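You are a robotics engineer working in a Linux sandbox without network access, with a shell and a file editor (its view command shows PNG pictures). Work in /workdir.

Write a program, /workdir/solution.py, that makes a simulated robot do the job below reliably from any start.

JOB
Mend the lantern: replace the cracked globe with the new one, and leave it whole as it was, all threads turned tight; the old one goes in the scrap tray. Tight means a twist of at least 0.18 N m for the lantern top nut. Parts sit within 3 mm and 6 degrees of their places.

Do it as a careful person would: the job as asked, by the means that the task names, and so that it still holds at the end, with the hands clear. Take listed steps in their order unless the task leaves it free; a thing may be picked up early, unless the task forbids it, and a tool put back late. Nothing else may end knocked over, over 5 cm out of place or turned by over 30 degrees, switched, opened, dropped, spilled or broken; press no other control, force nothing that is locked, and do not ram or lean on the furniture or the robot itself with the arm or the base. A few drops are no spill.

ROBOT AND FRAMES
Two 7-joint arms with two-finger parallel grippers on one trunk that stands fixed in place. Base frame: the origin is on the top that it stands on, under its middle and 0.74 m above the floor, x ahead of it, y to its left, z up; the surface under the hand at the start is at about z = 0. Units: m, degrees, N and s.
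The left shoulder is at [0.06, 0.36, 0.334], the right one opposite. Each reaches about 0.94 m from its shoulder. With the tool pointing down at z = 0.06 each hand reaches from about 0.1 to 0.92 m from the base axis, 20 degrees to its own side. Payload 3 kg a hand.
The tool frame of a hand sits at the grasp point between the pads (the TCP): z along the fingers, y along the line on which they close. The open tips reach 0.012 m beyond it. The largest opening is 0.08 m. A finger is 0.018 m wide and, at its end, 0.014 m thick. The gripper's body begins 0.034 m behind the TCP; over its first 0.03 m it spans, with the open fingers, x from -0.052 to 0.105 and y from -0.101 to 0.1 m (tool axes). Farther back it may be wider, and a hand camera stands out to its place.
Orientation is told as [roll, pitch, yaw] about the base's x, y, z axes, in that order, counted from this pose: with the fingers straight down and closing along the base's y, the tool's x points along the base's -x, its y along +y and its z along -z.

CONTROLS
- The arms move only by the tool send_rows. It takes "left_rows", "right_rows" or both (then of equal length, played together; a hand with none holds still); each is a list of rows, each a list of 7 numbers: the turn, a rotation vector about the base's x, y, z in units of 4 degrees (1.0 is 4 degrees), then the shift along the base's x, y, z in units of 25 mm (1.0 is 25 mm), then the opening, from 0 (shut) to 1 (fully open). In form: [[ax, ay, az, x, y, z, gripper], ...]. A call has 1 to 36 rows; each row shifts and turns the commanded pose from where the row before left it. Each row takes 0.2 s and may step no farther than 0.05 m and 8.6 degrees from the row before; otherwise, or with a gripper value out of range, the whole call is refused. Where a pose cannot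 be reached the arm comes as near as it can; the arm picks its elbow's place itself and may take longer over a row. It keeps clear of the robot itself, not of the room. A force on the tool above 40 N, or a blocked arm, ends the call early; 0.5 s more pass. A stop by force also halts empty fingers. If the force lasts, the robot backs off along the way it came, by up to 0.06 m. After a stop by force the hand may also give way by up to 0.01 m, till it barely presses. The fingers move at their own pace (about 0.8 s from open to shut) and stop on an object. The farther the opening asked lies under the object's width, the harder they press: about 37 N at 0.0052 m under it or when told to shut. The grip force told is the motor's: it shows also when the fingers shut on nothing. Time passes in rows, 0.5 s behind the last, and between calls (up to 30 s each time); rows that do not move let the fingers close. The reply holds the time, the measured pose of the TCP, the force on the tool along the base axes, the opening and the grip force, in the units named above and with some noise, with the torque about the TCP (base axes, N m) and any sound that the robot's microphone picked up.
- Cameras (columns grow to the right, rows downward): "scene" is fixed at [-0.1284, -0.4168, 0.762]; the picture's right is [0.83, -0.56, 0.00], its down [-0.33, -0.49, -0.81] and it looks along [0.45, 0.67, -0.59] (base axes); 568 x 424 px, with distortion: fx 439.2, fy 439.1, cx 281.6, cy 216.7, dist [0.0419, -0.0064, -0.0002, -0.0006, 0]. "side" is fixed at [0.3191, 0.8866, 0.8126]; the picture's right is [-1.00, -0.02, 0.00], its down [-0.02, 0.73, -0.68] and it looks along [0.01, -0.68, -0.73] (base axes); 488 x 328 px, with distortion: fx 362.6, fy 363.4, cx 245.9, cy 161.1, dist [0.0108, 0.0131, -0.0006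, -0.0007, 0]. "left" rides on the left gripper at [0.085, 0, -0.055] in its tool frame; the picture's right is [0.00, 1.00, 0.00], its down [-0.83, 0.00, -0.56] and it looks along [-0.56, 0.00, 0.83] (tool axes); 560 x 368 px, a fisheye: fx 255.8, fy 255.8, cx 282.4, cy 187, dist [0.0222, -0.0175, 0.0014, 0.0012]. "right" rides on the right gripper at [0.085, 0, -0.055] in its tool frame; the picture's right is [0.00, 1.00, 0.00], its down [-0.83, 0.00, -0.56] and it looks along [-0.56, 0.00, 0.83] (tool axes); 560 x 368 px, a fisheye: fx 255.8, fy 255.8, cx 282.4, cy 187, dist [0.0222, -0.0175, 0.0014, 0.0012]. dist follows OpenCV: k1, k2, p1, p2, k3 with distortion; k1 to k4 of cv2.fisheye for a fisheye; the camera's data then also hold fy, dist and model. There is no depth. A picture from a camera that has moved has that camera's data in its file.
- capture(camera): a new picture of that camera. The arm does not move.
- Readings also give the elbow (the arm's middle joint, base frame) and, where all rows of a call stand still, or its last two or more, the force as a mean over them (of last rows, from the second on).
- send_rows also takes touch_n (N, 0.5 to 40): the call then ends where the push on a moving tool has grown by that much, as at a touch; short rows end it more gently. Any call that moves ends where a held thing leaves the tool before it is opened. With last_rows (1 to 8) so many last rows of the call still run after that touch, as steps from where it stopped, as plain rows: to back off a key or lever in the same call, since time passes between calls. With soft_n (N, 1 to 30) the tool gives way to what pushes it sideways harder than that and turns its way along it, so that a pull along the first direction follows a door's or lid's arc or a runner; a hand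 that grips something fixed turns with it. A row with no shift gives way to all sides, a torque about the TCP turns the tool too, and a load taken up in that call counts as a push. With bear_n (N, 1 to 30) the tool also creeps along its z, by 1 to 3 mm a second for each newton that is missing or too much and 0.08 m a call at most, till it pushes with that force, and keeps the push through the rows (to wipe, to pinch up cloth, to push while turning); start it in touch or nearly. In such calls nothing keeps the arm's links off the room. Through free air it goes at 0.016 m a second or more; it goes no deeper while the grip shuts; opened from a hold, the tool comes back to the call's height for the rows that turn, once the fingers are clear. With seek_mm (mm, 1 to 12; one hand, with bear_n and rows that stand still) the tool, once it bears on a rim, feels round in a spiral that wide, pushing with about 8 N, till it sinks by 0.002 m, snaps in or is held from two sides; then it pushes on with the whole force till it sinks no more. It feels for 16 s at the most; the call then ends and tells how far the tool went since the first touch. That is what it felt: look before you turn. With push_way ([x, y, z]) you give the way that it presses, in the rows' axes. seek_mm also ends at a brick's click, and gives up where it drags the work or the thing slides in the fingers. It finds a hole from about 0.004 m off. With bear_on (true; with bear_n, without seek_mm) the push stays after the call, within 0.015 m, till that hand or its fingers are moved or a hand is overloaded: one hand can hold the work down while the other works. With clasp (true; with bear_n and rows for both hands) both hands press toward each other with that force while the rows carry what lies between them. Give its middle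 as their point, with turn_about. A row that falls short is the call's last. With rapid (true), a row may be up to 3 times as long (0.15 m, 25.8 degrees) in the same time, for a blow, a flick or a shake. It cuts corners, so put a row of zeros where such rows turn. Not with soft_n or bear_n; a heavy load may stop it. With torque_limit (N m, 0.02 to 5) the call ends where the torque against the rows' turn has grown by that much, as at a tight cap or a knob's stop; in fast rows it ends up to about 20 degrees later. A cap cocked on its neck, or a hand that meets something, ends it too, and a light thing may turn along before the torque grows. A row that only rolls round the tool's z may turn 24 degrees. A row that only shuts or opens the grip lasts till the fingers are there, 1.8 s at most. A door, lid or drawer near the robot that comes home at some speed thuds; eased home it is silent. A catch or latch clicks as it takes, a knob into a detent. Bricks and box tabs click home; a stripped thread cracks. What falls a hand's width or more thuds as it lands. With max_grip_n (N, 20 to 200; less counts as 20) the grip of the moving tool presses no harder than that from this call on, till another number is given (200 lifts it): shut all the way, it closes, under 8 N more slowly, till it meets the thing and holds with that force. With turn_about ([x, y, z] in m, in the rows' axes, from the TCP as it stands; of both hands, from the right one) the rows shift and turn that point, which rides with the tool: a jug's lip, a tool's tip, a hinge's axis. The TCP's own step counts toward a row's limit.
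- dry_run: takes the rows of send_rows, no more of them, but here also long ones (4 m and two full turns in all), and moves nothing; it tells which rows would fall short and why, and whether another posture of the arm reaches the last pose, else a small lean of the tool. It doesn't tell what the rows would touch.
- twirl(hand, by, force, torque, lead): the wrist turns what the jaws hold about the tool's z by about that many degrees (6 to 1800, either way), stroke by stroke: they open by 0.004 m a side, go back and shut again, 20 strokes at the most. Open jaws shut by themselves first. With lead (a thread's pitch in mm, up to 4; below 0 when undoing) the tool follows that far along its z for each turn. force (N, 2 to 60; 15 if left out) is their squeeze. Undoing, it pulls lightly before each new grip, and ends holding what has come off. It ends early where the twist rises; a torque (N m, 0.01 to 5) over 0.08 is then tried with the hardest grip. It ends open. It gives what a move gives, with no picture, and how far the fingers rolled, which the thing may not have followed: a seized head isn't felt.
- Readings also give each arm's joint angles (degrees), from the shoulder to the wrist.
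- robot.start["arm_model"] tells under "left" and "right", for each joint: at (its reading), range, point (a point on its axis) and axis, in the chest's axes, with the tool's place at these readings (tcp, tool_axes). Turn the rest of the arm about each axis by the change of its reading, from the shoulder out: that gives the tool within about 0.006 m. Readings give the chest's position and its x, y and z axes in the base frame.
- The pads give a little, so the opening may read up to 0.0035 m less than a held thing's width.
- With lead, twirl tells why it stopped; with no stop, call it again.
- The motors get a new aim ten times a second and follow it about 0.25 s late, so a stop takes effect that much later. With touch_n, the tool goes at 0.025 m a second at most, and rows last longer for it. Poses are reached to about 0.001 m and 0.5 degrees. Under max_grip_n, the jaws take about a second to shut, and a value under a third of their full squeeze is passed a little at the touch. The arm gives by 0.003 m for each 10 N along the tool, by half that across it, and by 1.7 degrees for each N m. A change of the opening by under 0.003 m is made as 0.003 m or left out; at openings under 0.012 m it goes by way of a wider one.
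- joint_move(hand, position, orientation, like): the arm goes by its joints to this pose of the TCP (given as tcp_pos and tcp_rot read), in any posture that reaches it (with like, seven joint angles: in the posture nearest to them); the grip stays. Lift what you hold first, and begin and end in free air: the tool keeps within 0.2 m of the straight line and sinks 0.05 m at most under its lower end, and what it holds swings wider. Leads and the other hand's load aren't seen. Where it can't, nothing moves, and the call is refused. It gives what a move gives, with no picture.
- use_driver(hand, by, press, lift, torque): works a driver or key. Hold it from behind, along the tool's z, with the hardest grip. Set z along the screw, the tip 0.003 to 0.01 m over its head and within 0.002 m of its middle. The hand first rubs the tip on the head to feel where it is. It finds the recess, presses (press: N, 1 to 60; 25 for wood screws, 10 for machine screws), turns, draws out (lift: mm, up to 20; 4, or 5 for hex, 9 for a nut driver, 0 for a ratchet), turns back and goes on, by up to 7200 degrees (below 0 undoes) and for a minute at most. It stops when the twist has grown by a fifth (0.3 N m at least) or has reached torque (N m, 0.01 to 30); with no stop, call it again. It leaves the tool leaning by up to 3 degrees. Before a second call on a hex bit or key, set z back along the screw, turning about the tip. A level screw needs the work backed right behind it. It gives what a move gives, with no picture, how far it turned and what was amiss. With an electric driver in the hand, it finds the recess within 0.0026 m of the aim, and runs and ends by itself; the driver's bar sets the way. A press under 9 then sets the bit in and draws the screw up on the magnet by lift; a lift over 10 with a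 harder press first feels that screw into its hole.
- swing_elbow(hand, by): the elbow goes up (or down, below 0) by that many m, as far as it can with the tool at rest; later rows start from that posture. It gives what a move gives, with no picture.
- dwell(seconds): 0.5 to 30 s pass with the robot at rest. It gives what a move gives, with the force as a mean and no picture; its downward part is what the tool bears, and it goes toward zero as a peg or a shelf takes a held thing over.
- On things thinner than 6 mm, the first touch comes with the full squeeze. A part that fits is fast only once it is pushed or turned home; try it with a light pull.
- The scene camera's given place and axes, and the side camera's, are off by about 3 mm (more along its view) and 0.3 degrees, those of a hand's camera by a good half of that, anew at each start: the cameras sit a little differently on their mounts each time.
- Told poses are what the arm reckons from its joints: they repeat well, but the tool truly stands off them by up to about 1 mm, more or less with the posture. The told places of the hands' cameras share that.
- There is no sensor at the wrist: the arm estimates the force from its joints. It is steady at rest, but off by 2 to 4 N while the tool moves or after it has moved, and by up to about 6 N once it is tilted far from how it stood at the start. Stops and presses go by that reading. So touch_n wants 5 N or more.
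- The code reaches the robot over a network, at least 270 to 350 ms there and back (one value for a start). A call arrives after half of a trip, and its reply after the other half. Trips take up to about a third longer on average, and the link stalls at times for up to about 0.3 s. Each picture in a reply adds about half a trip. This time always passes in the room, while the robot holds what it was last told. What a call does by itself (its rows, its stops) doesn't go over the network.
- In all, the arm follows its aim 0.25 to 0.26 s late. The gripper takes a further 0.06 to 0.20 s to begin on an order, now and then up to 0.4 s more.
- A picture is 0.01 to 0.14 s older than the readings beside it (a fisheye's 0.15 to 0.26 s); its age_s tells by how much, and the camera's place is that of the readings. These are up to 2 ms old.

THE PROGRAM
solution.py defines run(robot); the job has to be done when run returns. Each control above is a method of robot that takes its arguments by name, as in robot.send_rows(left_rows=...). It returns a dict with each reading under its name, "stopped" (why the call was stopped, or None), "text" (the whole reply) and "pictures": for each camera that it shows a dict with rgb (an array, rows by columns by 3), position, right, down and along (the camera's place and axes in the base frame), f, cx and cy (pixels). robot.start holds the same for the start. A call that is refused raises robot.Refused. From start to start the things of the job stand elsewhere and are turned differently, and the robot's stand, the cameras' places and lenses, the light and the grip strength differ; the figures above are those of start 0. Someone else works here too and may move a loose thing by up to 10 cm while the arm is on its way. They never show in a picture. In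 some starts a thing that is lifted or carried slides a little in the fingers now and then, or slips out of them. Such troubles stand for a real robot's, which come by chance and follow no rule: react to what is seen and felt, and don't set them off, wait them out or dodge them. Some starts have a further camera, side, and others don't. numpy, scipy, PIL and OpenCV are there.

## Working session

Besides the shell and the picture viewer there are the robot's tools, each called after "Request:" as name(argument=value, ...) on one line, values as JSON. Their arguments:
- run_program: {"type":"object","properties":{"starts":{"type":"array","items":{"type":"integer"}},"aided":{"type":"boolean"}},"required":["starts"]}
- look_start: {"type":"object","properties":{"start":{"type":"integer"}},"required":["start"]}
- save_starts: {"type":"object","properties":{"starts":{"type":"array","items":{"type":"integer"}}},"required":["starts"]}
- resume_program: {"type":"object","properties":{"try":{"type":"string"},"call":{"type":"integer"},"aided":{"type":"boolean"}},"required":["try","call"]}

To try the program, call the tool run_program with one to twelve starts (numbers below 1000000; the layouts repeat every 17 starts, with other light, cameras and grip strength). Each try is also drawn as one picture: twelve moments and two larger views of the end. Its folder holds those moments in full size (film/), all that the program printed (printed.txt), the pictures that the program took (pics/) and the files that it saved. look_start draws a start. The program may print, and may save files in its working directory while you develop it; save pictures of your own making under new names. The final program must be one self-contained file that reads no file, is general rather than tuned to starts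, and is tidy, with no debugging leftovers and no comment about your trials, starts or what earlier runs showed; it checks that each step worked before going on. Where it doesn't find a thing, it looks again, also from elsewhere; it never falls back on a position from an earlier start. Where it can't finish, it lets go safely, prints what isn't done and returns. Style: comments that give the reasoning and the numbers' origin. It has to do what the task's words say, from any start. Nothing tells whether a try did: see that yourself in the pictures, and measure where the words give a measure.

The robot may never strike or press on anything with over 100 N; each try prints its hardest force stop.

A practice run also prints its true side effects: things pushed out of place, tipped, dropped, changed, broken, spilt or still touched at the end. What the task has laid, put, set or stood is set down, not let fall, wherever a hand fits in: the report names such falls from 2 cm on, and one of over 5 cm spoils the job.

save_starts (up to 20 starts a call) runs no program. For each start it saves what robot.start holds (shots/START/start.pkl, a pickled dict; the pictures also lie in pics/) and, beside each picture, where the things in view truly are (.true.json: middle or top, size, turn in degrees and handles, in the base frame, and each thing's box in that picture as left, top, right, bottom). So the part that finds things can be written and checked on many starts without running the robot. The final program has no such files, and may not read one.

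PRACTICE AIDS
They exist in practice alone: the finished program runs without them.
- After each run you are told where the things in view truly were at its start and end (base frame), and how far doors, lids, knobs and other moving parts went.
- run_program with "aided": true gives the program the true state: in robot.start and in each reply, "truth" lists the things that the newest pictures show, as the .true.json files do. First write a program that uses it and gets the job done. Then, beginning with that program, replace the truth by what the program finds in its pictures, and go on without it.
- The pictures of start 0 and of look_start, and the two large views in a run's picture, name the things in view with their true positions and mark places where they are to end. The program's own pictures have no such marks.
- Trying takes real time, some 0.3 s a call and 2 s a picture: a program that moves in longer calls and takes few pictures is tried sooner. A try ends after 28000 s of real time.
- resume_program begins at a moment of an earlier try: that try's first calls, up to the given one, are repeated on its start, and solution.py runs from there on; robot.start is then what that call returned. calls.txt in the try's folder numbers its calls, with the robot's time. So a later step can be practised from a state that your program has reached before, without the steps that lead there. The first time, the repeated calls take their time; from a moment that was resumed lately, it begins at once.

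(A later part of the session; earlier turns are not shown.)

```bash
cd /workdir; cat src/a_geo* src/b_vision*
```

```text
"""Mend the gas lantern: undo the top nut, lift off the hood, the vent ring and the cracked globe,
stand that in the scrap tray, build the lantern up again round the new globe and tighten the nut.

One arm does the work while the other keeps out of its way. The parts are solids of revolution:
each is found by its colour and then placed to a fraction of a millimetre by fitting its outline
to the hand camera's pictures. Lengths are in metres and angles in degrees, unless noted.
"""
import cv2
import numpy as np
from scipy import ndimage
from scipy.spatial.transform import Rotation

MM = 0.001
UP = np.array([0.0, 0.0, 1.0])
FINGERS_DOWN = np.diag([-1.0, 1.0, -1.0])   # the tool's axes at roll = pitch = yaw = 0


def turn(vector):
    """The rotation matrix of a rotation vector (radians)."""
    return cv2.Rodrigues(np.asarray(vector, float))[0]


def turn_between(start, end):
    """The rotation vector (radians, base axes) that takes one set of axes to another."""
    return Rotation.from_matrix(end @ start.T).as_rotvec()


def unit(vector):
    return vector / max(np.linalg.norm(vector), 1e-12)


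def level(heading):
    """The level unit vector with this heading (degrees from the base's x)."""
    return np.array([np.cos(np.radians(heading)), np.sin(np.radians(heading)), 0.0])


def heading_of(vector):
    return np.degrees(np.arctan2(vector[1], vector[0]))


def degrees_between(a, b):
    return np.degrees(np.arccos(np.clip(unit(a) @ unit(b), -1, 1)))


def tool_axes(heading, slant=0.0):
    """Fingers down and the hand camera facing the heading; a slant leans the back of the
    hand that way, which brings the camera over the TCP (straight above it at 57 degrees)."""
    return turn(np.radians(heading) * UP) @ turn([0, np.radians(slant), 0]) @ FINGERS_DOWN


def axes_along(axis):
    """Any right-handed axes whose z is the given one."""
    x = unit(np.cross([0.0, 1.0, 0.0] if abs(axis[1]) < 0.9 else UP, axis))
    return np.column_stack([x, np.cross(axis, x), axis])


class Shape:
    """A solid of revolution. Sizes are given in mm as (radius, height over its foot).

    outline: its outer profile, bottom to top.  rims: circles that show as sharp edges.
    walls: (radius, from, to) of cylinders whose outline shows.  lines: circles that show
    as a thin pale line (the end of a glass tube).  bore: the radius of a hollow middle.
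    """

    def __init__(self, outline, rims=(), walls=(), lines=(), bore=0.0, clear=False):
        self.r, self.z = np.array(outline, float).T * MM
        self.z = self.z + 1e-7 * np.arange(len(self.z))   # np.interp wants rising heights
        self.rims, self.walls, self.lines = (np.array(x, float) * MM for x in (rims, walls, lines))
        self.bore, self.clear = bore * MM, clear
        self.radius, self.height = self.r.max(), self.z[-1]

    def radius_at(self, z):
        return np.interp(z, self.z, self.r, left=-1.0, right=-1.0)


class Body:
    """A shape at a place: the middle of its foot, and its axis."""

    def __init__(self, shape, foot, axis=UP):
        self.shape, self.foot, self.axis = shape, np.array(foot, float), unit(np.array(axis, float))

    def at(self, height):
        return self.foot + height * self.axis

    @property
    def middle(self):
        return self.at(self.shape.height / 2)

    @property
    def lean(self):
        return degrees_between(self.axis, UP)

    @property
    def lying(self):
        return self.lean > 45

    @property
    def sole(self):
        """The middle of what it rests on, standing or lying."""
        return self.middle - self.shape.radius * UP if self.lying else self.foot

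    def shifted(self, shift):
        return Body(self.shape, self.foot + shift, self.axis)

    def seen_from(self, origin, axes):
        return Body(self.shape, axes.T @ (self.foot - origin), axes.T @ self.axis)

    def carried_to(self, origin, axes):
        return Body(self.shape, origin + axes @ self.foot, axes @ self.axis)

    def cylindrical(self, points):
        offset = points - self.foot
        z = offset @ self.axis
        return np.sqrt(np.maximum((offset * offset).sum(-1) - z * z, 0)), z

    def gap(self, points):
        """The distance from these points to the body's outer hull; 0 inside it."""
        r, z = self.cylindrical(points)
        heights = np.union1d(self.shape.z, np.arange(0, self.shape.height, 3 * MM))
        beside = np.maximum(r[..., None] - self.shape.radius_at(heights), 0)
        return np.hypot(beside, z[..., None] - heights).min(-1)

    def hull(self):
        """Points round the body's outer profile."""
        a = np.linspace(0, 2 * np.pi, 10, False)
        rings = [np.column_stack([r * np.cos(a), r * np.sin(a), 0 * a + z]) for r, z in zip(self.shape.r, self.shape.z)]
        return self.foot + np.concatenate(rings) @ axes_along(self.axis).T


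# The parts' sizes, measured in close pictures taken with the hand camera from many sides.
NUT = Shape([(12.85, 0), (12.85, 12.6), (12, 13)], walls=[(13, 1, 12)],
            rims=[(12.85, 0.1), (13, 12.6), (4.4, 13)])
HOOD = Shape([(43.9, 0), (43.9, 2.1), (15.9, 11), (15.9, 24.4), (15, 25)], walls=[(16, 13, 24)],
             rims=[(43.9, 2.1), (15.9, 11), (16.1, 24.4), (3.45, 25.1)])
RING = Shape([(24.5, 0), (24.5, 6), (29, 6), (29, 9), (22, 9), (22, 21)], walls=[(22, 10, 20)],
             rims=[(29, 9.2), (22, 21.2), (3.4, 21.2)])
NEW_GLOBE = Shape([(28, 0), (28, 70)], lines=[(26.9, 70.2)], bore=25.5, clear=True)
OLD_GLOBE = Shape([(28, 0), (28, 70)], rims=[(28, 70), (25.7, 70)], walls=[(28, 8, 68)], bore=25.5)
LYING_GLOBE = Shape([(28, 0), (28, 70)], rims=[(28, 0), (28, 70)], walls=[(28, 4, 66)], bore=25.5)   # either one
SOLID_GLOBE = Shape([(30, 0), (30, 70)])   # for what a globe hides, with a margin
BASE = Shape([(60.5, 0), (60.5, 34.4), (50.5, 47.5), (13, 56), (13, 73), (34.3, 73), (34.3, 83), (3, 83), (3, 197)],
             rims=[(60.6, 34.4), (50.5, 47.6), (34.4, 83.2), (31.1, 83)], walls=[(3, 150, 195)])
TRAY = Shape([(100, 0), (100, 30)], clear=True)   # the circle round it; it hides nothing
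ROD_TOP = BASE.height
TRAY_FLOOR = 4 * MM
THREAD_LENGTH = 6 * MM   # how far over its seat the nut rests before its thread has taken


class Part:
    """A part of the lantern: its shape, the height of its foot in the whole lantern, and how it
    is held: the TCP's height over its foot and its width there (all mm), the hand's slant
    (degrees) and the most that the fingers may squeeze (N; 200 is no limit)."""

    def __init__(self, shape, seat, grip, width, slant=0.0, force=200):
        self.shape, self.seat, self.grip, self.width = shape, seat * MM, grip * MM, width * MM
        self.slant, self.force = slant, force


# The fingertips, 12 mm beyond the TCP, stay some 2 mm over whatever lies under them. The ring is
# held a little higher, or the rod would meet the palm. The rod stands 50 mm out of a globe, so
# a globe is held at a slant that lets the rod pass the palm, and, being glass, gently.
PARTS = {
    "nut": Part(NUT, 187, 13.7, 25),
    "hood": Part(HOOD, 162, 25.2, 32),
    "ring": Part(RING, 141, 24.5, 44),
    "old globe": Part(OLD_GLOBE, 77, 58, 56, slant=45, force=20),
    "new globe": Part(NEW_GLOBE, 77, 58, 56, slant=45, force=20),
}
MENDED = ["new globe", "ring", "hood", "nut"]   # bottom to top, as the leaflet lists them


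def resting(name, place, heading=None):
    """A part on the level support at this place: upright, or a globe on its side along a heading."""
    if heading is None:
        return Body(PARTS[name].shape, place)
    axis = level(heading)
    return Body(LYING_GLOBE, place + LYING_GLOBE.radius * UP - LYING_GLOBE.height / 2 * axis, axis)
class Mount:
    """How far a camera sits off its told place: a shift and a turn in its own axes."""

    def __init__(self):
        self.error = np.zeros(6)
        self.known = False


class View:
    """A picture with its camera; for a hand camera also the hand's (place, axes, opening)."""

    def __init__(self, picture, mount=None, hand=None):
        self.rgb = np.asarray(picture["rgb"], np.float32)
        self.told_place = np.array(picture["position"], float)
        told = np.column_stack([picture[k] for k in ("right", "down", "along")])
        self.told_axes = Rotation.from_matrix(told).as_matrix()
        self.focal = np.array([picture["f"], picture.get("fy", picture["f"])], float)
        self.centre = np.array([picture["cx"], picture["cy"]], float)
        self.dist = np.r_[np.array(picture.get("dist", ()), float), np.zeros(5)]
        self.fisheye = picture.get("model") == "fisheye"
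        self.mount, self.hand = mount or Mount(), hand
        self.colours = self.slopes = None

    def pose(self, nudge=0.0):
        error = self.mount.error + nudge
        return self.told_place + self.told_axes @ error[:3], self.told_axes @ turn(error[3:])

    def project(self, points, nudge=0.0):
        """Pixels of points in the base frame; far off the picture for those behind the camera."""
        place, axes = self.pose(nudge)
        x, y, z = np.moveaxis((points - place) @ axes, -1, 0)
        k = self.dist
        if self.fisheye:
            r = np.maximum(np.hypot(x, y), 1e-9)
            angle = np.minimum(np.arctan2(r, z), 1.5)
            a = angle * angle
            scale = angle * (1 + a * (k[0] + a * (k[1] + a * (k[2] + a * k[3])))) / r
            u, v = x * scale, y * scale
        else:
            z = np.maximum(z, 0.5 * np.hypot(x, y) + 1e-6)
            x, y = x / z, y / z
            a = x * x + y * y
            scale = 1 + a * (k[0] + a * (k[1] + a * k[4]))
            u = x * scale + 2 * k[2] * x * y + k[3] * (a + 2 * x * x)
            v = y * scale + k[2] * (a + 2 * y * y) + 2 * k[3] * x * y
        return np.stack([u, v], -1) * self.focal + self.centre

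    def shows(self, pixels, border=3):
        """Which pixels lie in the picture (a fisheye's is black beyond 62 degrees)."""
        rows, columns = self.rgb.shape[:2]
        u, v = pixels[..., 0], pixels[..., 1]
        inside = (u > border) & (u < columns - 1 - border) & (v > border) & (v < rows - 1 - border)
        if self.fisheye:
            inside &= np.linalg.norm(pixels - self.centre, axis=-1) < 0.5 * columns - 8 - border
        return inside

    def behind_hand(self, points):
        """Which points the hand itself hides or holds between its pads."""
        if self.hand is None:
            return np.zeros(points.shape[:-1], bool)
        tcp, axes, opening = self.hand
        eye = (self.pose()[0] - tcp) @ axes
        way = (points - tcp) @ axes - eye
        way = np.where(np.abs(way) < 1e-9, 1e-9, way)
        half = opening / 2
        boxes = [((-24 * MM, -0.11, -0.1), (24 * MM, 0.11, -32 * MM))]
        for side in (-1, 1):   # pad and shank of each finger, 1.5 mm too large all round
            boxes.append(((-10.5 * MM, side * (half - 1.5 * MM), -7 * MM),
                          (10.5 * MM, side * (half + 17 * MM), 13.5 * MM)))
            boxes.append(((-12 * MM, side * (half + 6 * MM), -34 * MM),
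                          (12 * MM, side * (half + 30 * MM), -2 * MM)))
        hidden = np.zeros(points.shape[:-1], bool)
        for corners in boxes:
            a, b = ((np.array(corner) - eye) / way for corner in corners)
            enter, leave = np.minimum(a, b).max(-1), np.maximum(a, b).min(-1)
            hidden |= (enter < leave) & (enter < 1) & (leave > 0)
        return hidden

    def visible(self, points, bodies=()):
        """Which points are in the picture and hidden neither by the hand nor by these bodies."""
        seen = self.shows(self.project(points)) & ~self.behind_hand(points)
        way = self.pose()[0] - points
        steps = (0.7 + 150 * np.linspace(0, 1, 60) ** 2) * MM
        sight = points[:, None] + steps[:, None] * way[:, None]
        for body in bodies:
            if not body.shape.clear:
                r, z = body.cylindrical(sight)
                seen &= ~((r < body.shape.radius_at(z) - 0.15 * MM) & (r > body.shape.bore)).any(1)
        return seen


def sample(image, pixels, how=cv2.INTER_LINEAR):
    """The image's values at an array of pixels."""
    flat = pixels.reshape(-1, 2).astype(np.float32)
    count = len(flat)
    flat = np.concatenate([flat, np.zeros((1000 - count % 1000, 2), np.float32)]).reshape(-1, 1000, 2)
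    values = cv2.remap(image, flat, None, how, borderMode=cv2.BORDER_REPLICATE)
    return values.reshape((-1,) + image.shape[2:])[:count].reshape(pixels.shape[:-1] + image.shape[2:])


def outline_points(view, body, bodies=(), spacing=3.0):
    """Points on the body's visible edges, about `spacing` pixels apart: their places, the
    edges' directions, and for pale lines their width in pixels (0 for plain edges)."""
    shape, axes = body.shape, axes_along(body.axis)
    eye = (view.pose()[0] - body.foot) @ axes
    per_metre = view.focal[0] / np.linalg.norm(eye - [0, 0, shape.height / 2])
    points, ways, widths = [], [], []
    circles = [(r, z, 0.0) for r, z in shape.rims] + [(r, z, 2.4 * MM * per_metre) for r, z in shape.lines]
    for r, z, width in circles:
        a = np.linspace(0, 2 * np.pi, int(np.clip(2 * np.pi * r * per_metre / spacing, 12, 120)), False)
        points.append(np.column_stack([r * np.cos(a), r * np.sin(a), np.full_like(a, z)]))
        ways.append(np.column_stack([-np.sin(a), np.cos(a), 0 * a]))
        widths.append(np.full_like(a, width))
    aside = np.hypot(eye[0], eye[1])
    for r, low, high in shape.walls:
        if aside > 1.5 * r:
            length = (high - low) * per_metre * aside / np.linalg.norm(eye - [0, 0, high])
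            z = np.linspace(low, high, int(np.clip(length / spacing, 2, 40)))
            for a in np.arctan2(eye[1], eye[0]) + np.arccos(r / aside) * np.array([-1, 1]):
                points.append(np.column_stack([0 * z + r * np.cos(a), 0 * z + r * np.sin(a), z]))
                ways.append(np.tile(UP, (len(z), 1)))
                widths.append(0 * z)
    points = body.foot + np.concatenate(points) @ axes.T
    seen = view.visible(points, [body, *bodies])
    return points[seen], (np.concatenate(ways) @ axes.T)[seen], np.concatenate(widths)[seen]


def in_picture(view, points, ways):
    """The pixels of points on an edge, and the edge's directions in the picture."""
    pixels = view.project(points)
    along = view.project(points + 0.1 * MM * ways) - pixels
    return pixels, along / np.maximum(np.linalg.norm(along, axis=1, keepdims=True), 1e-9)


def find_edges(view, points, ways, widths, reach):
    """Search across each expected edge, `reach` pixels to either side.

    Gives the pixels found, the directions searched in, and the contrast there (grey levels).
    """
    pixels, along = in_picture(view, points, ways)
    across = along[:, ::-1] * [-1, 1]
    step = 0.5
    offsets = np.arange(-reach - 6, reach + 6.1, step)
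    line = pixels[:, None] + offsets[:, None] * across[:, None]
    profile = sum(sample(view.rgb, line + s * along[:, None], cv2.INTER_CUBIC) for s in (-1, 0, 1)) / 3
    # Both filters are scaled so that a sharp step or line gives about its own contrast.
    response = 4 * np.linalg.norm(ndimage.gaussian_filter1d(profile, 0.7 / step, 1, order=1), axis=2)
    for width in np.unique(widths[widths > 0]):
        sigma = max(0.9, 0.45 * width) / step
        ridge = -ndimage.gaussian_filter1d(profile[widths == width] @ [0.5, 0.4, 0.1], sigma, 1, order=2)
        response[widths == width] = 3 * sigma ** 2 * np.maximum(ridge, 0)
    peaks = np.zeros_like(response)
    inner = response[:, 1:-1]
    peaks[:, 1:-1] = inner * ((inner >= response[:, :-2]) & (inner > response[:, 2:]))
    # A near edge is preferred to a stronger one farther off.
    worth = np.sqrt(peaks) * np.exp(-(offsets / reach) ** 2) * (np.abs(offsets) <= reach)
    best = np.clip(worth.argmax(1), 1, len(offsets) - 2)
    index = np.arange(len(points))
    before, top, after = (response[index, best + i] for i in (-1, 0, 1))
    between = np.clip(0.5 * (before - after) / np.minimum(before - 2 * top + after, -1e-6), -0.5, 0.5)
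    found = pixels + (offsets[best] + step * between)[:, None] * across
    return found, across, top * (worth[index, best] > 0)


class Fit:
    """What a fit gave: the bodies, the share of their visible edges found in place, how many
    edge points there were, and the pose's standard deviations."""

    def __init__(self, bodies, share, count, spread):
        self.bodies, self.body = bodies, bodies[0]
        self.share, self.count, self.spread = share, count, spread

    @property
    def weight(self):
        """The evidence for it: among clutter a wrong fit finds some 40 % of its edges by chance."""
        return (self.share - 0.4) * np.sqrt(self.count) * (self.count > 30)

    def sure(self, share=0.55):
        return self.share > share and self.count > 30


def fit(views, bodies, slack, frame=np.eye(3), others=(), reaches=(8, 4, 2.5, 2), mount=None):
    """Move the bodies, as one, until their edges lie on those in the views.

    slack: how far they may shift along (m) and turn about (radians) the frame's axes, as
    standard deviations. With a mount given, the camera's error is solved for as well.
    """
    # The task gives the mount's error as about 1.6 mm (more along the view) and 0.17 degrees.
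    camera_slack = [2 * MM, 2 * MM, 3 * MM, 0.004, 0.004, 0.004] if mount else [0] * 6
    slack = np.r_[slack, camera_slack].astype(float)
    free = np.flatnonzero(slack > 0)
    pivot = bodies[0].middle
    total = np.r_[np.zeros(6), mount.error if mount else np.zeros(6)]

    def moved(points, change):
        return pivot + frame @ change[:3] + (points - pivot) @ turn(frame @ change[3:6]).T

    for reach in reaches:
        edges = []
        for view in views:
            parts = [outline_points(view, body, [*bodies, *others]) for body in bodies]
            points, ways, widths = (np.concatenate(x) for x in zip(*parts))
            if len(points):
                edges.append((view, points, *find_edges(view, points, ways, widths, reach)))
        if not edges:
            return Fit(bodies, 0.0, 0, slack)

        def misses(change):
            return np.concatenate([((view.project(moved(points, change), change[6:]) - found) * across).sum(1)
                                   for view, points, found, across, _ in edges])

        contrast = np.concatenate([edge[4] for edge in edges])
        trust = np.clip((contrast - 3) / 9, 0, 1)   # grain alone gives some 3 grey levels
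        change = np.zeros(12)
        miss = misses(change)
        slopes = np.column_stack([(misses(1e-5 * np.eye(12)[i]) - miss) / 1e-5 for i in free])
        for scale in reach * np.array([0.8, 0.5, 0.35, 0.25, 0.25]):
            # Neighbouring points err alike, so each counts as good to 0.7 px only.
            weight = trust / (1 + ((miss + slopes @ change[free]) / scale) ** 2) ** 2 / 0.7 ** 2
            normal = slopes.T @ (weight[:, None] * slopes) + np.diag(slack[free] ** -2.0)
            change[free] = -np.linalg.solve(normal, slopes.T @ (weight * miss) + total[free] / slack[free] ** 2)
        miss = miss + slopes @ change[free]
        bodies = [Body(b.shape, moved(b.foot, change), turn(frame @ change[3:6]) @ b.axis) for b in bodies]
        pivot = bodies[0].middle
        total += change
        if mount:
            mount.error = total[6:].copy()
    spread = np.zeros(12)
    spread[free] = np.sqrt(np.diag(np.linalg.inv(normal)))
    return Fit(bodies, np.mean((np.abs(miss) < 0.8) & (contrast > 6)), len(miss), spread)


def best_fit(views, bodies, slack, shifts, **options):
    """An edge can settle on its neighbour's, so the fit is begun from several places, until
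    one finds 70 % of the edges (a right fit finds 60 to 95 %, a wrong one under 40 %)."""
    best = None
    for shift in shifts:
        found = fit(views, [body.shifted(shift) for body in bodies], slack, **options)
        if best is None or found.share > best.share:
            best = found
        if best.share > 0.7:
            break
    return best


def scan(views, body, others=()):
    """Slide a body over the table, up to 36 mm each way, to where most of its outline lies on edges
    that run the right way. Gives that share and the body there, as a start for a fit."""
    steps = np.arange(-12, 13) * 3 * MM
    shifts = np.stack(np.meshgrid(steps, steps, [0.0]), -1).reshape(-1, 3)
    votes = [np.zeros((len(shifts), 20))]   # so that a handful of points cannot win
    for view in views:
        if view.slopes is None:
            u, v = (ndimage.gaussian_filter(view.rgb, (0.8, 0.8, 0), order=o) for o in ((0, 1, 0), (1, 0, 0)))
            view.slopes = cv2.GaussianBlur(np.dstack([(u * u - v * v).sum(2), (2 * u * v).sum(2)]), (0, 0), 1.0)
        points, ways, _ = outline_points(view, body, others, spacing=5.0)
        if len(points):
            x, y = in_picture(view, points, ways)[1].T
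            slopes = sample(view.slopes, view.project(points + shifts[:, None]))
            across = slopes[..., 0] * (y * y - x * x) - slopes[..., 1] * 2 * x * y
            votes.append(np.sqrt(np.clip(across / 16, 0, 1)))   # full marks at 4 grey levels per pixel
    shares = np.hstack(votes).mean(1)
    return shares.max(), body.shifted(shifts[shares.argmax()])
```

```bash
cd /workdir; cat src/c_search* src/d_arm*
```

```text
def ramp(value, start, end):
    """0 at start, 1 at end, linear between."""
    return np.clip((value - start) / (end - start), 0, 1).astype(np.float32)


def colours(view):
    """Maps (0 to 1) of what each pixel looks like.

    Colours are taken as log(red/green) and log(blue/green) against the blue table in the same
    picture, which cancels shade, exposure and colour cast. The table scatters by about 0.03;
    teal lies near (-0.4, -0.15), yellow near (0.35, -1), grey near (0.2, -0.15), the sooty
    globe near (0.4, -0.35) and glass seen through both walls near (0.07, -0.1).
    """
    if view.colours is None:
        logs = np.log(cv2.GaussianBlur(view.rgb, (0, 0), 1.0) + 4)
        red, blue, bright = logs[..., 0] - logs[..., 1], logs[..., 2] - logs[..., 1], logs[..., 1]
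        top = np.stack(np.meshgrid(np.arange(0.1, 0.8, 0.01), np.arange(-0.5, 0.5, 0.01), [0.0]), -1)
        pixels = view.project(top.reshape(-1, 3))
        u, v = pixels[view.shows(pixels)].astype(int).T
        usual = np.column_stack([red[v, u], blue[v, u], bright[v, u]])
        usual = usual[(usual[:, 1] - usual[:, 0] > 0.15) & (usual[:, 0] > -0.45) & (usual[:, 1] > 0.02)]
        table = np.median(usual, 0) if len(usual) > 30 else (-0.2, 0.15, 4.8)
        red, blue, bright = red - table[0], blue - table[1], bright - table[2]
        # A pale line: bright against both sides, in whichever direction it runs.
        grey = np.log(view.rgb @ np.float32([0.5, 0.4, 0.1]) + 4)
        xx, yy, xy = (ndimage.gaussian_filter(grey, 1.2, order=o) for o in ((0, 2), (2, 0), (1, 1)))
        ridge = np.hypot((xx - yy) / 2, xy) - (xx + yy) / 2
        bluish = ramp(red, 0.14, 0.10) * ramp(red, -0.16, -0.12) * ramp(bright, -0.9, -0.6)
        view.colours = {
            "table": bluish * ramp(np.abs(blue - 0.025), 0.10, 0.07) * ramp(red, 0.09, 0.06),
            "teal": ramp(red, -0.08, -0.16) * ramp(blue, -0.02, -0.07),
            "yellow": ramp(blue, -0.4, -0.55) * ramp(red, 0.05, 0.15) * ramp(red + 0.5 * blue, 0.25, 0.1),
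            "grey": ramp(red, 0.08, 0.13) * ramp(red, 0.38, 0.3) * ramp(blue, -0.36, -0.28),
            "soot": ramp(red, 0.1, 0.2) * ramp(blue, -0.08, -0.15) * ramp(bright, 0.1, -0.15),
            "glass": bluish * ramp(blue, -0.03, -0.06) * ramp(bright, -0.1, 0.05),
            "line": ramp(ridge, 0.004, 0.016) * cv2.erode(bluish, np.ones((3, 3))),
        }
    return view.colours


class Plan:
    """A square grid on the table, for looking at pictures as if from straight above."""

    def __init__(self, centre=(0.4, 0.0), half=0.65, cell=2.5 * MM):
        steps = np.arange(-half, half + cell / 2, cell)
        self.cell = cell
        self.xy = np.stack(np.meshgrid(centre[0] + steps, centre[1] + steps, indexing="ij"), -1)

    def points(self, height):
        return np.concatenate([self.xy, np.full_like(self.xy[..., :1], height)], -1)

    def lay_out(self, view, cue, height):
        """The cue as it lies on the level plane at this height, and where that plane shows."""
        pixels = view.project(self.points(height))
        shown = view.shows(pixels)
        return sample(colours(view)[cue], pixels) * shown, shown.astype(np.float32)

    def ring_mean(self, image, inner, outer):
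        """For each cell, the image's mean between two radii round it."""
        steps = np.arange(-int(outer / self.cell) - 1, int(outer / self.cell) + 2) * self.cell
        radius = np.hypot(*np.meshgrid(steps, steps))
        kernel = ramp(radius, outer + self.cell / 2, outer - self.cell / 2)
        if inner > 0:
            kernel *= ramp(radius, inner - self.cell / 2, inner + self.cell / 2)
        return cv2.filter2D(image, -1, kernel / kernel.sum(), borderType=cv2.BORDER_CONSTANT)

    def score(self, views, pattern):
        """How well each cell matches a pattern of (cue, height, inner, outer radius, weight).

        The better half of the views that show a cell count, so a thing may be hidden in some.
        """
        scores = []
        for view in views:
            total, laid = 0.0, {}
            for cue, height, inner, outer, weight in pattern:
                if (cue, height) not in laid:
                    laid[cue, height] = self.lay_out(view, cue, height)
                total = total + weight * self.ring_mean(laid[cue, height][0], inner, outer)
            shown = np.min([shown for _, shown in laid.values()], 0)
            scores.append(np.where(shown > 0, total, -9.0))
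        scores = -np.sort(-np.array(scores), 0)
        counted = np.maximum(((scores > -9).sum(0) + 1) // 2, 1)
        return np.take_along_axis(np.cumsum(scores, 0), counted[None] - 1, 0)[0] / counted

    def peaks(self, score, least, most=4):
        """The best places as (score, point on the table), at least 25 mm apart."""
        score, found = score.copy(), []
        while len(found) < most and score.max() > least:
            cell = np.unravel_index(score.argmax(), score.shape)
            found.append((score[cell], np.r_[self.xy[cell], 0.0]))
            score[np.linalg.norm(self.xy - self.xy[cell], axis=-1) < 25 * MM] = -9
        return found


def find_tray(views):
    """The middle of the scrap tray (yellow, 150 x 130 mm, its rim 30 mm high), or None. At the
    rim's height every view shows it whole, with some outer wall added on the near side; what
    most views agree on is the rim's rectangle."""
    plan = Plan()
    laid = [plan.lay_out(view, "yellow", 0.03) for view in views]
    agreed = sum(image for image, _ in laid) > 0.55 * np.maximum(sum(shown for _, shown in laid), 1)
    labels, count = ndimage.label(ndimage.binary_fill_holes(ndimage.binary_opening(agreed, iterations=2)))
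    best, least = None, 0.05
    for label in range(1, count + 1):
        (x, y), sides, _ = cv2.minAreaRect(plan.xy[labels == label].astype(np.float32))
        misfit = abs(max(sides) - 0.15) + abs(min(sides) - 0.13)
        if misfit < least:
            best, least = np.array([x, y, 0.0]), misfit
    return best


class Room:
    """Where the space over the table is free, by carving: whatever a camera sees the bare
    table through is empty, and the rest, up to TALLEST, counts as solid."""

    CELL = 0.0125
    TALLEST = 0.28   # the leaflet, the tallest thing on the table, is 0.265 m high

    def __init__(self):
        self.corner = np.array([-0.2, -0.75, 2 * MM])
        shape = (96, 121, 32)
        self.points = self.corner + self.CELL * np.stack(np.indices(shape), -1)
        self.solid = self.points[..., 2] < self.TALLEST
        self.gaps = None

    def carve(self, view):
        table = cv2.erode(colours(view)["table"], np.ones((3, 3)))
        points = self.points[self.solid]
        pixels = view.project(points)
        empty = view.shows(pixels) & (sample(table, pixels) > 0.8)
        empty[empty] = ~view.behind_hand(points[empty])
        self.solid[self.solid] = ~empty
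        self.gaps = None

    def forget(self, middle, radius):
        """Clear the column over a thing that is kept track of by itself."""
        self.solid[np.linalg.norm(self.points[..., :2] - middle[:2], axis=-1) < radius] = False
        self.gaps = None

    def gap(self, points):
        """The distance from these points to anything solid."""
        if self.gaps is None:
            # Things stand on the table and overhang their foot by 45 degrees and 50 mm at
            # most (a plant's leaves); what floats beyond is only space that no picture covered.
            standing = self.solid & ndimage.binary_dilation(self.solid[..., 0], iterations=4)[..., None]
            for layer in range(1, standing.shape[2]):
                standing[..., layer] &= ndimage.binary_dilation(standing[..., layer - 1], np.ones((3, 3)))
            self.gaps = (ndimage.distance_transform_edt(~standing) - 0.5) * self.CELL
        cells = np.moveaxis((points - self.corner) / self.CELL, -1, 0)
        above = np.maximum(points[..., 2] - self.points[0, 0, -1, 2], 0)
        return ndimage.map_coordinates(self.gaps, cells, order=1, mode="nearest") + above
class Unfinished(Exception):
    """A step did not work."""


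class NoWay(Unfinished):
    """This arm cannot get there, or cannot see it; the other one may."""


class Hopeless(Exception):
    """Trying again would not help."""


def hand_spheres(opening):
    """The hand and flange as spheres (x, y, z, radius in the tool's frame): the task's
    figures, filled in from pictures of one hand taken with the other. All but the fingers'
    are some 5 mm too large, because spheres leave a box's corners bare."""
    half = opening / 2 / MM
    spheres = [(-40, 0, -50, 24), (-40, 0, -75, 24), (90, 0, -60, 30), (55, 0, -75, 20),   # cameras
               (0, 0, -120, 53), (0, 0, -160, 55), (0, 65, -150, 43), (0, 0, -210, 59), (0, 0, -255, 59)]
    spheres += [(0, y, -56, 27) for y in range(-80, 81, 20)] + [(0, y, -88, 39) for y in range(-78, 79, 26)]
    for side in (-1, 1):
        spheres += [(0, side * (half + 7), 3, 9), (0, side * (half + 17), -18, 12)]
    return np.array(spheres, float) * MM


class Arm:
    """One arm: its readings, its kinematics and its moves. A pose is (place, axes)."""

    def __init__(self, robot, readings, side):
        self.robot, self.readings, self.side = robot, readings, side
        self.mount = Mount()
        self.asked = 0.08   # the opening last asked for
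        self.aim = self.pose   # the commanded pose, which each row moves on from
        self.idle_torques = []   # what was read about the vertical with empty jaws
        model = readings["arm_model"][side]
        chest, axes = np.array(readings["chest position"]), np.array(readings["chest axes"]).T
        self.rest, self.limits = np.radians(model["at"]), np.radians(model["range"])
        self.pivots = chest + np.array(model["point"]) @ axes.T
        self.hinges = np.array([unit(axes @ axis) for axis in np.array(model["axis"])])
        self.rest_tcp = chest + axes @ model["tcp"]
        self.rest_axes = Rotation.from_matrix(axes @ np.array(model["tool_axes"]).T).as_matrix()
        self.shoulder = self.pivots[1]
        # The two arms' joints count in mirrored senses. "Twist" is the hand's heading against
        # the arm's own; the last joint allows some 165 degrees to either side of mid_twist.
        self.sense = np.sign(self.hinges[0, 2])
        self.mid_twist = -self.sense * np.degrees(self.limits[6].mean())

    def reading(self, name):
        return np.array(self.readings[f"{self.side}_{name}"], float)

    @property
    def tcp(self):
        return self.reading("tcp_pos")

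    @property
    def axes(self):
        return Rotation.from_euler("xyz", self.reading("tcp_rot"), degrees=True).as_matrix() @ FINGERS_DOWN

    @property
    def pose(self):
        return self.tcp, self.axes

    @property
    def opening(self):
        return float(self.reading("grip_width"))

    @property
    def joints(self):
        return np.radians(self.reading("joint angles"))

    @property
    def torque(self):
        """The torque on the hand about the vertical, less the reading's offset of up to 0.16 N m."""
        return self.reading("moment")[2] - np.median(self.idle_torques[-50:])

    def bearing(self, place):
        return heading_of(place - self.shoulder)

    def twist(self, place, axes):
        """A pose's twist; of its two values near the last joint's ends, the hand's own if it is there."""
        twist = heading_of(axes[:, 1]) - 90 - self.bearing(place)
        here = degrees_between(axes[:, 1], self.axes[:, 1]) < 3
        near = self.mid_twist + here * 0.5 * (-self.sense * np.degrees(self.joints[6]) - self.mid_twist)
        return (twist - near + 180) % 360 - 180 + near

    def headings(self, place):
        """The headings that the last joint allows the hand at a place, 15 degrees apart."""
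        return self.bearing(place) + self.mid_twist + np.arange(-135, 136, 15)

    def forward(self, joints):
        """The TCP, its axes, and each joint's point and axis at these joint angles."""
        axes, shift = np.eye(3), np.zeros(3)
        pivots, hinges = np.empty((7, 3)), np.empty((7, 3))
        for i in range(7):
            pivots[i], hinges[i] = axes @ self.pivots[i] + shift, axes @ self.hinges[i]
            axes = axes @ turn(self.hinges[i] * (joints[i] - self.rest[i]))
            shift = pivots[i] - axes @ self.pivots[i]
        return axes @ self.rest_tcp + shift, axes @ self.rest_axes, pivots, hinges

    def inverse(self, place, axes, joints=None):
        """Joint angles for a pose, by damped steps from the given ones or from elbow up, and
        the least room left to a joint's end in degrees (-1 if the pose is not reached)."""
        if joints is None:
            joints = np.radians([self.sense * self.bearing(place), 15, 0, 110, 0, 55,
                                 -self.sense * self.twist(place, axes)])
        for _ in range(25):
            tcp, reached, pivots, hinges = self.forward(joints)
            miss = np.r_[place - tcp, 0.3 * turn_between(reached, axes)]
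            if np.linalg.norm(miss) < MM:
                return joints, np.degrees(np.abs(self.limits - joints[:, None]).min())
            jacobian = np.vstack([np.cross(hinges, tcp - pivots).T, 0.3 * hinges.T])
            step = jacobian.T @ np.linalg.solve(jacobian @ jacobian.T + 2e-4 * np.eye(6), miss)
            joints = np.clip(joints + step * min(1, 0.4 / np.abs(step).max()), *self.limits.T)
        return joints, -1.0

    def link_spheres(self, joints, whole=False):
        """The wrist and forearm, or the whole arm, as spheres, by the links' width in pictures.
        The forearm bends out round the wrist, to 135 mm on the side of the other arm."""
        _, _, pivots, hinges = self.forward(joints)
        shoulder, elbow, wrist = pivots[1], pivots[3], pivots[5]
        middles = list(np.linspace(wrist, elbow, 5))
        middles += [middles[i] + out * self.sense * hinges[5] for i, out in enumerate((0.065, 0.045))]
        if whole:
            middles += [*np.linspace(elbow, shoulder, 5), *np.linspace(shoulder, shoulder * [1, 1, 0.4], 5)]
        return np.column_stack([middles, np.full(len(middles), 0.08)])

    def call(self, control, **arguments):
        try:
            reply = getattr(self.robot, control)(**arguments)
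        except self.robot.Refused as refusal:
            raise Unfinished(f"the robot refused {control}: {refusal}") from refusal
        self.readings.update({k: v for k, v in reply.items() if k.startswith(("left_", "right_"))})
        self.aim = self.pose
        if self.reading("grip_force") < 5:
            self.idle_torques.append(self.reading("moment")[2])
        return reply

    def look(self):
        picture = self.robot.capture(camera=self.side)["pictures"][self.side]
        return View(picture, self.mount, (self.tcp, self.axes, self.opening))

    def way(self, poses, step=0.035, swing=8.0):
        """Poses in steps of at most `step` m and `swing` degrees along straight lines through
        the given ones. The hand turns about the vertical the way its last joint allows."""
        way = [poses[0]]
        for (a, from_axes), (b, to_axes) in zip(poses, poses[1:]):
            veer = (self.bearing(b) - self.bearing(a) + 180) % 360 - 180
            spin = np.radians(self.twist(b, to_axes) - self.twist(a, from_axes) + veer) * UP
            if degrees_between(from_axes[:, 0], to_axes[:, 0]) + degrees_between(from_axes[:, 1], to_axes[:, 1]) < 20:
                spin = 0 * UP
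            tip = turn_between(from_axes, turn(-spin) @ to_axes)
            count = int(np.ceil(max(np.linalg.norm(b - a) / step, 1e-3,
                                    np.degrees(np.linalg.norm(spin) + np.linalg.norm(tip)) / swing)))
            way += [(a + share * (b - a), turn(share * spin) @ turn(share * tip) @ from_axes)
                    for share in np.arange(1, count + 1) / count]
        return way

    def rows(self, way):
        return [[float(x) for x in (*np.degrees(turn_between(r, s)) / 4, *(b - a) / 0.025, self.asked / 0.08)]
                for (a, r), (b, s) in zip(way, way[1:])]

    def still(self, count):
        return [[0.0] * 6 + [self.asked / 0.08]] * count

    def send(self, rows, pressing=False, **options):
        """Play rows, 36 to a call; gives why they were stopped, or None."""
        for first in range(0, len(rows), 36):
            part, (place, axes) = rows[first:first + 36], self.aim
            reply = self.call("send_rows", **{f"{self.side}_rows": part}, **options)
            if reply["stopped"] or "out of reach" in reply["text"]:
                # The measured pose is now the commanded one.
                return (reply["stopped"] or "out of reach").split(";")[0].split(": ")[-1]
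            for row in np.array(part):
                place, axes = place + 0.025 * row[3:6], turn(np.radians(4 * row[:3])) @ axes
            # The hand lands some 0.3 mm to any side of the commanded pose, anew with each move,
            # so a reading corrects the reckoning only in part; under a load, not at all.
            share = 0.0 if pressing else 0.2 if np.linalg.norm(self.tcp - place) < 3 * MM else 1.0
            self.aim = place + share * (self.tcp - place), turn(share * turn_between(axes, self.axes)) @ axes
        return None

    def can_follow(self, way):
        """Whether the robot, which also keeps clear of itself, would get all along this way."""
        every = int(np.ceil(len(way) / 35))
        rows = self.rows(way[:-1:every] + way[-1:])
        return "fall short" not in self.robot.dry_run(**{f"{self.side}_rows": rows})["text"]

    def move(self, place=None, axes=None, step=0.035, swing=8.0, **options):
        goal = (self.aim[0] if place is None else place, self.aim[1] if axes is None else axes)
        return self.send(self.rows(self.way([self.aim, goal], step, swing)), **options)

    def grip(self, opening, force=None):
        self.asked = float(np.clip(opening, 0, 0.08))
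        self.send(self.still(1), **({"max_grip_n": force} if force else {}))

    def bear(self, force, degrees=0.0, rise=0.0):
        """Press straight down with about this force while the hand turns (anticlockwise from
        above) and rises with a thread. Arm and pads are a spring of some 0.4 mm per N."""
        shift = self.tcp[2] + rise - 0.4 * MM * force - self.aim[0][2]
        count = int(np.ceil(max(abs(degrees) / 8, abs(shift) / (3 * MM), 1)))
        return self.send([[0, 0, degrees / count / 4, 0, 0, shift / count / 0.025, self.asked / 0.08]] * count, True)

    def change_posture(self, joints):
        """Go to these joint angles through free air; gives whether the robot could."""
        place, axes, _, _ = self.forward(joints)
        angles = Rotation.from_matrix(axes @ FINGERS_DOWN).as_euler("xyz", degrees=True)
        try:
            return not self.call("joint_move", hand=self.side, position=place.tolist(), orientation=angles.tolist(),
                                 like=np.degrees(joints).tolist())["stopped"]
        except Unfinished:
            return False

    def raise_elbow(self):
        """Moves draw the elbow sideways, little by little; the plans count on it being up."""
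        _, _, pivots, _ = self.forward(self.joints)
        sideways = unit(np.cross(pivots[5] - self.shoulder, UP))
        if abs((pivots[3] - self.shoulder) @ sideways) > 0.05:
            self.call("swing_elbow", hand=self.side, by=0.2)
```

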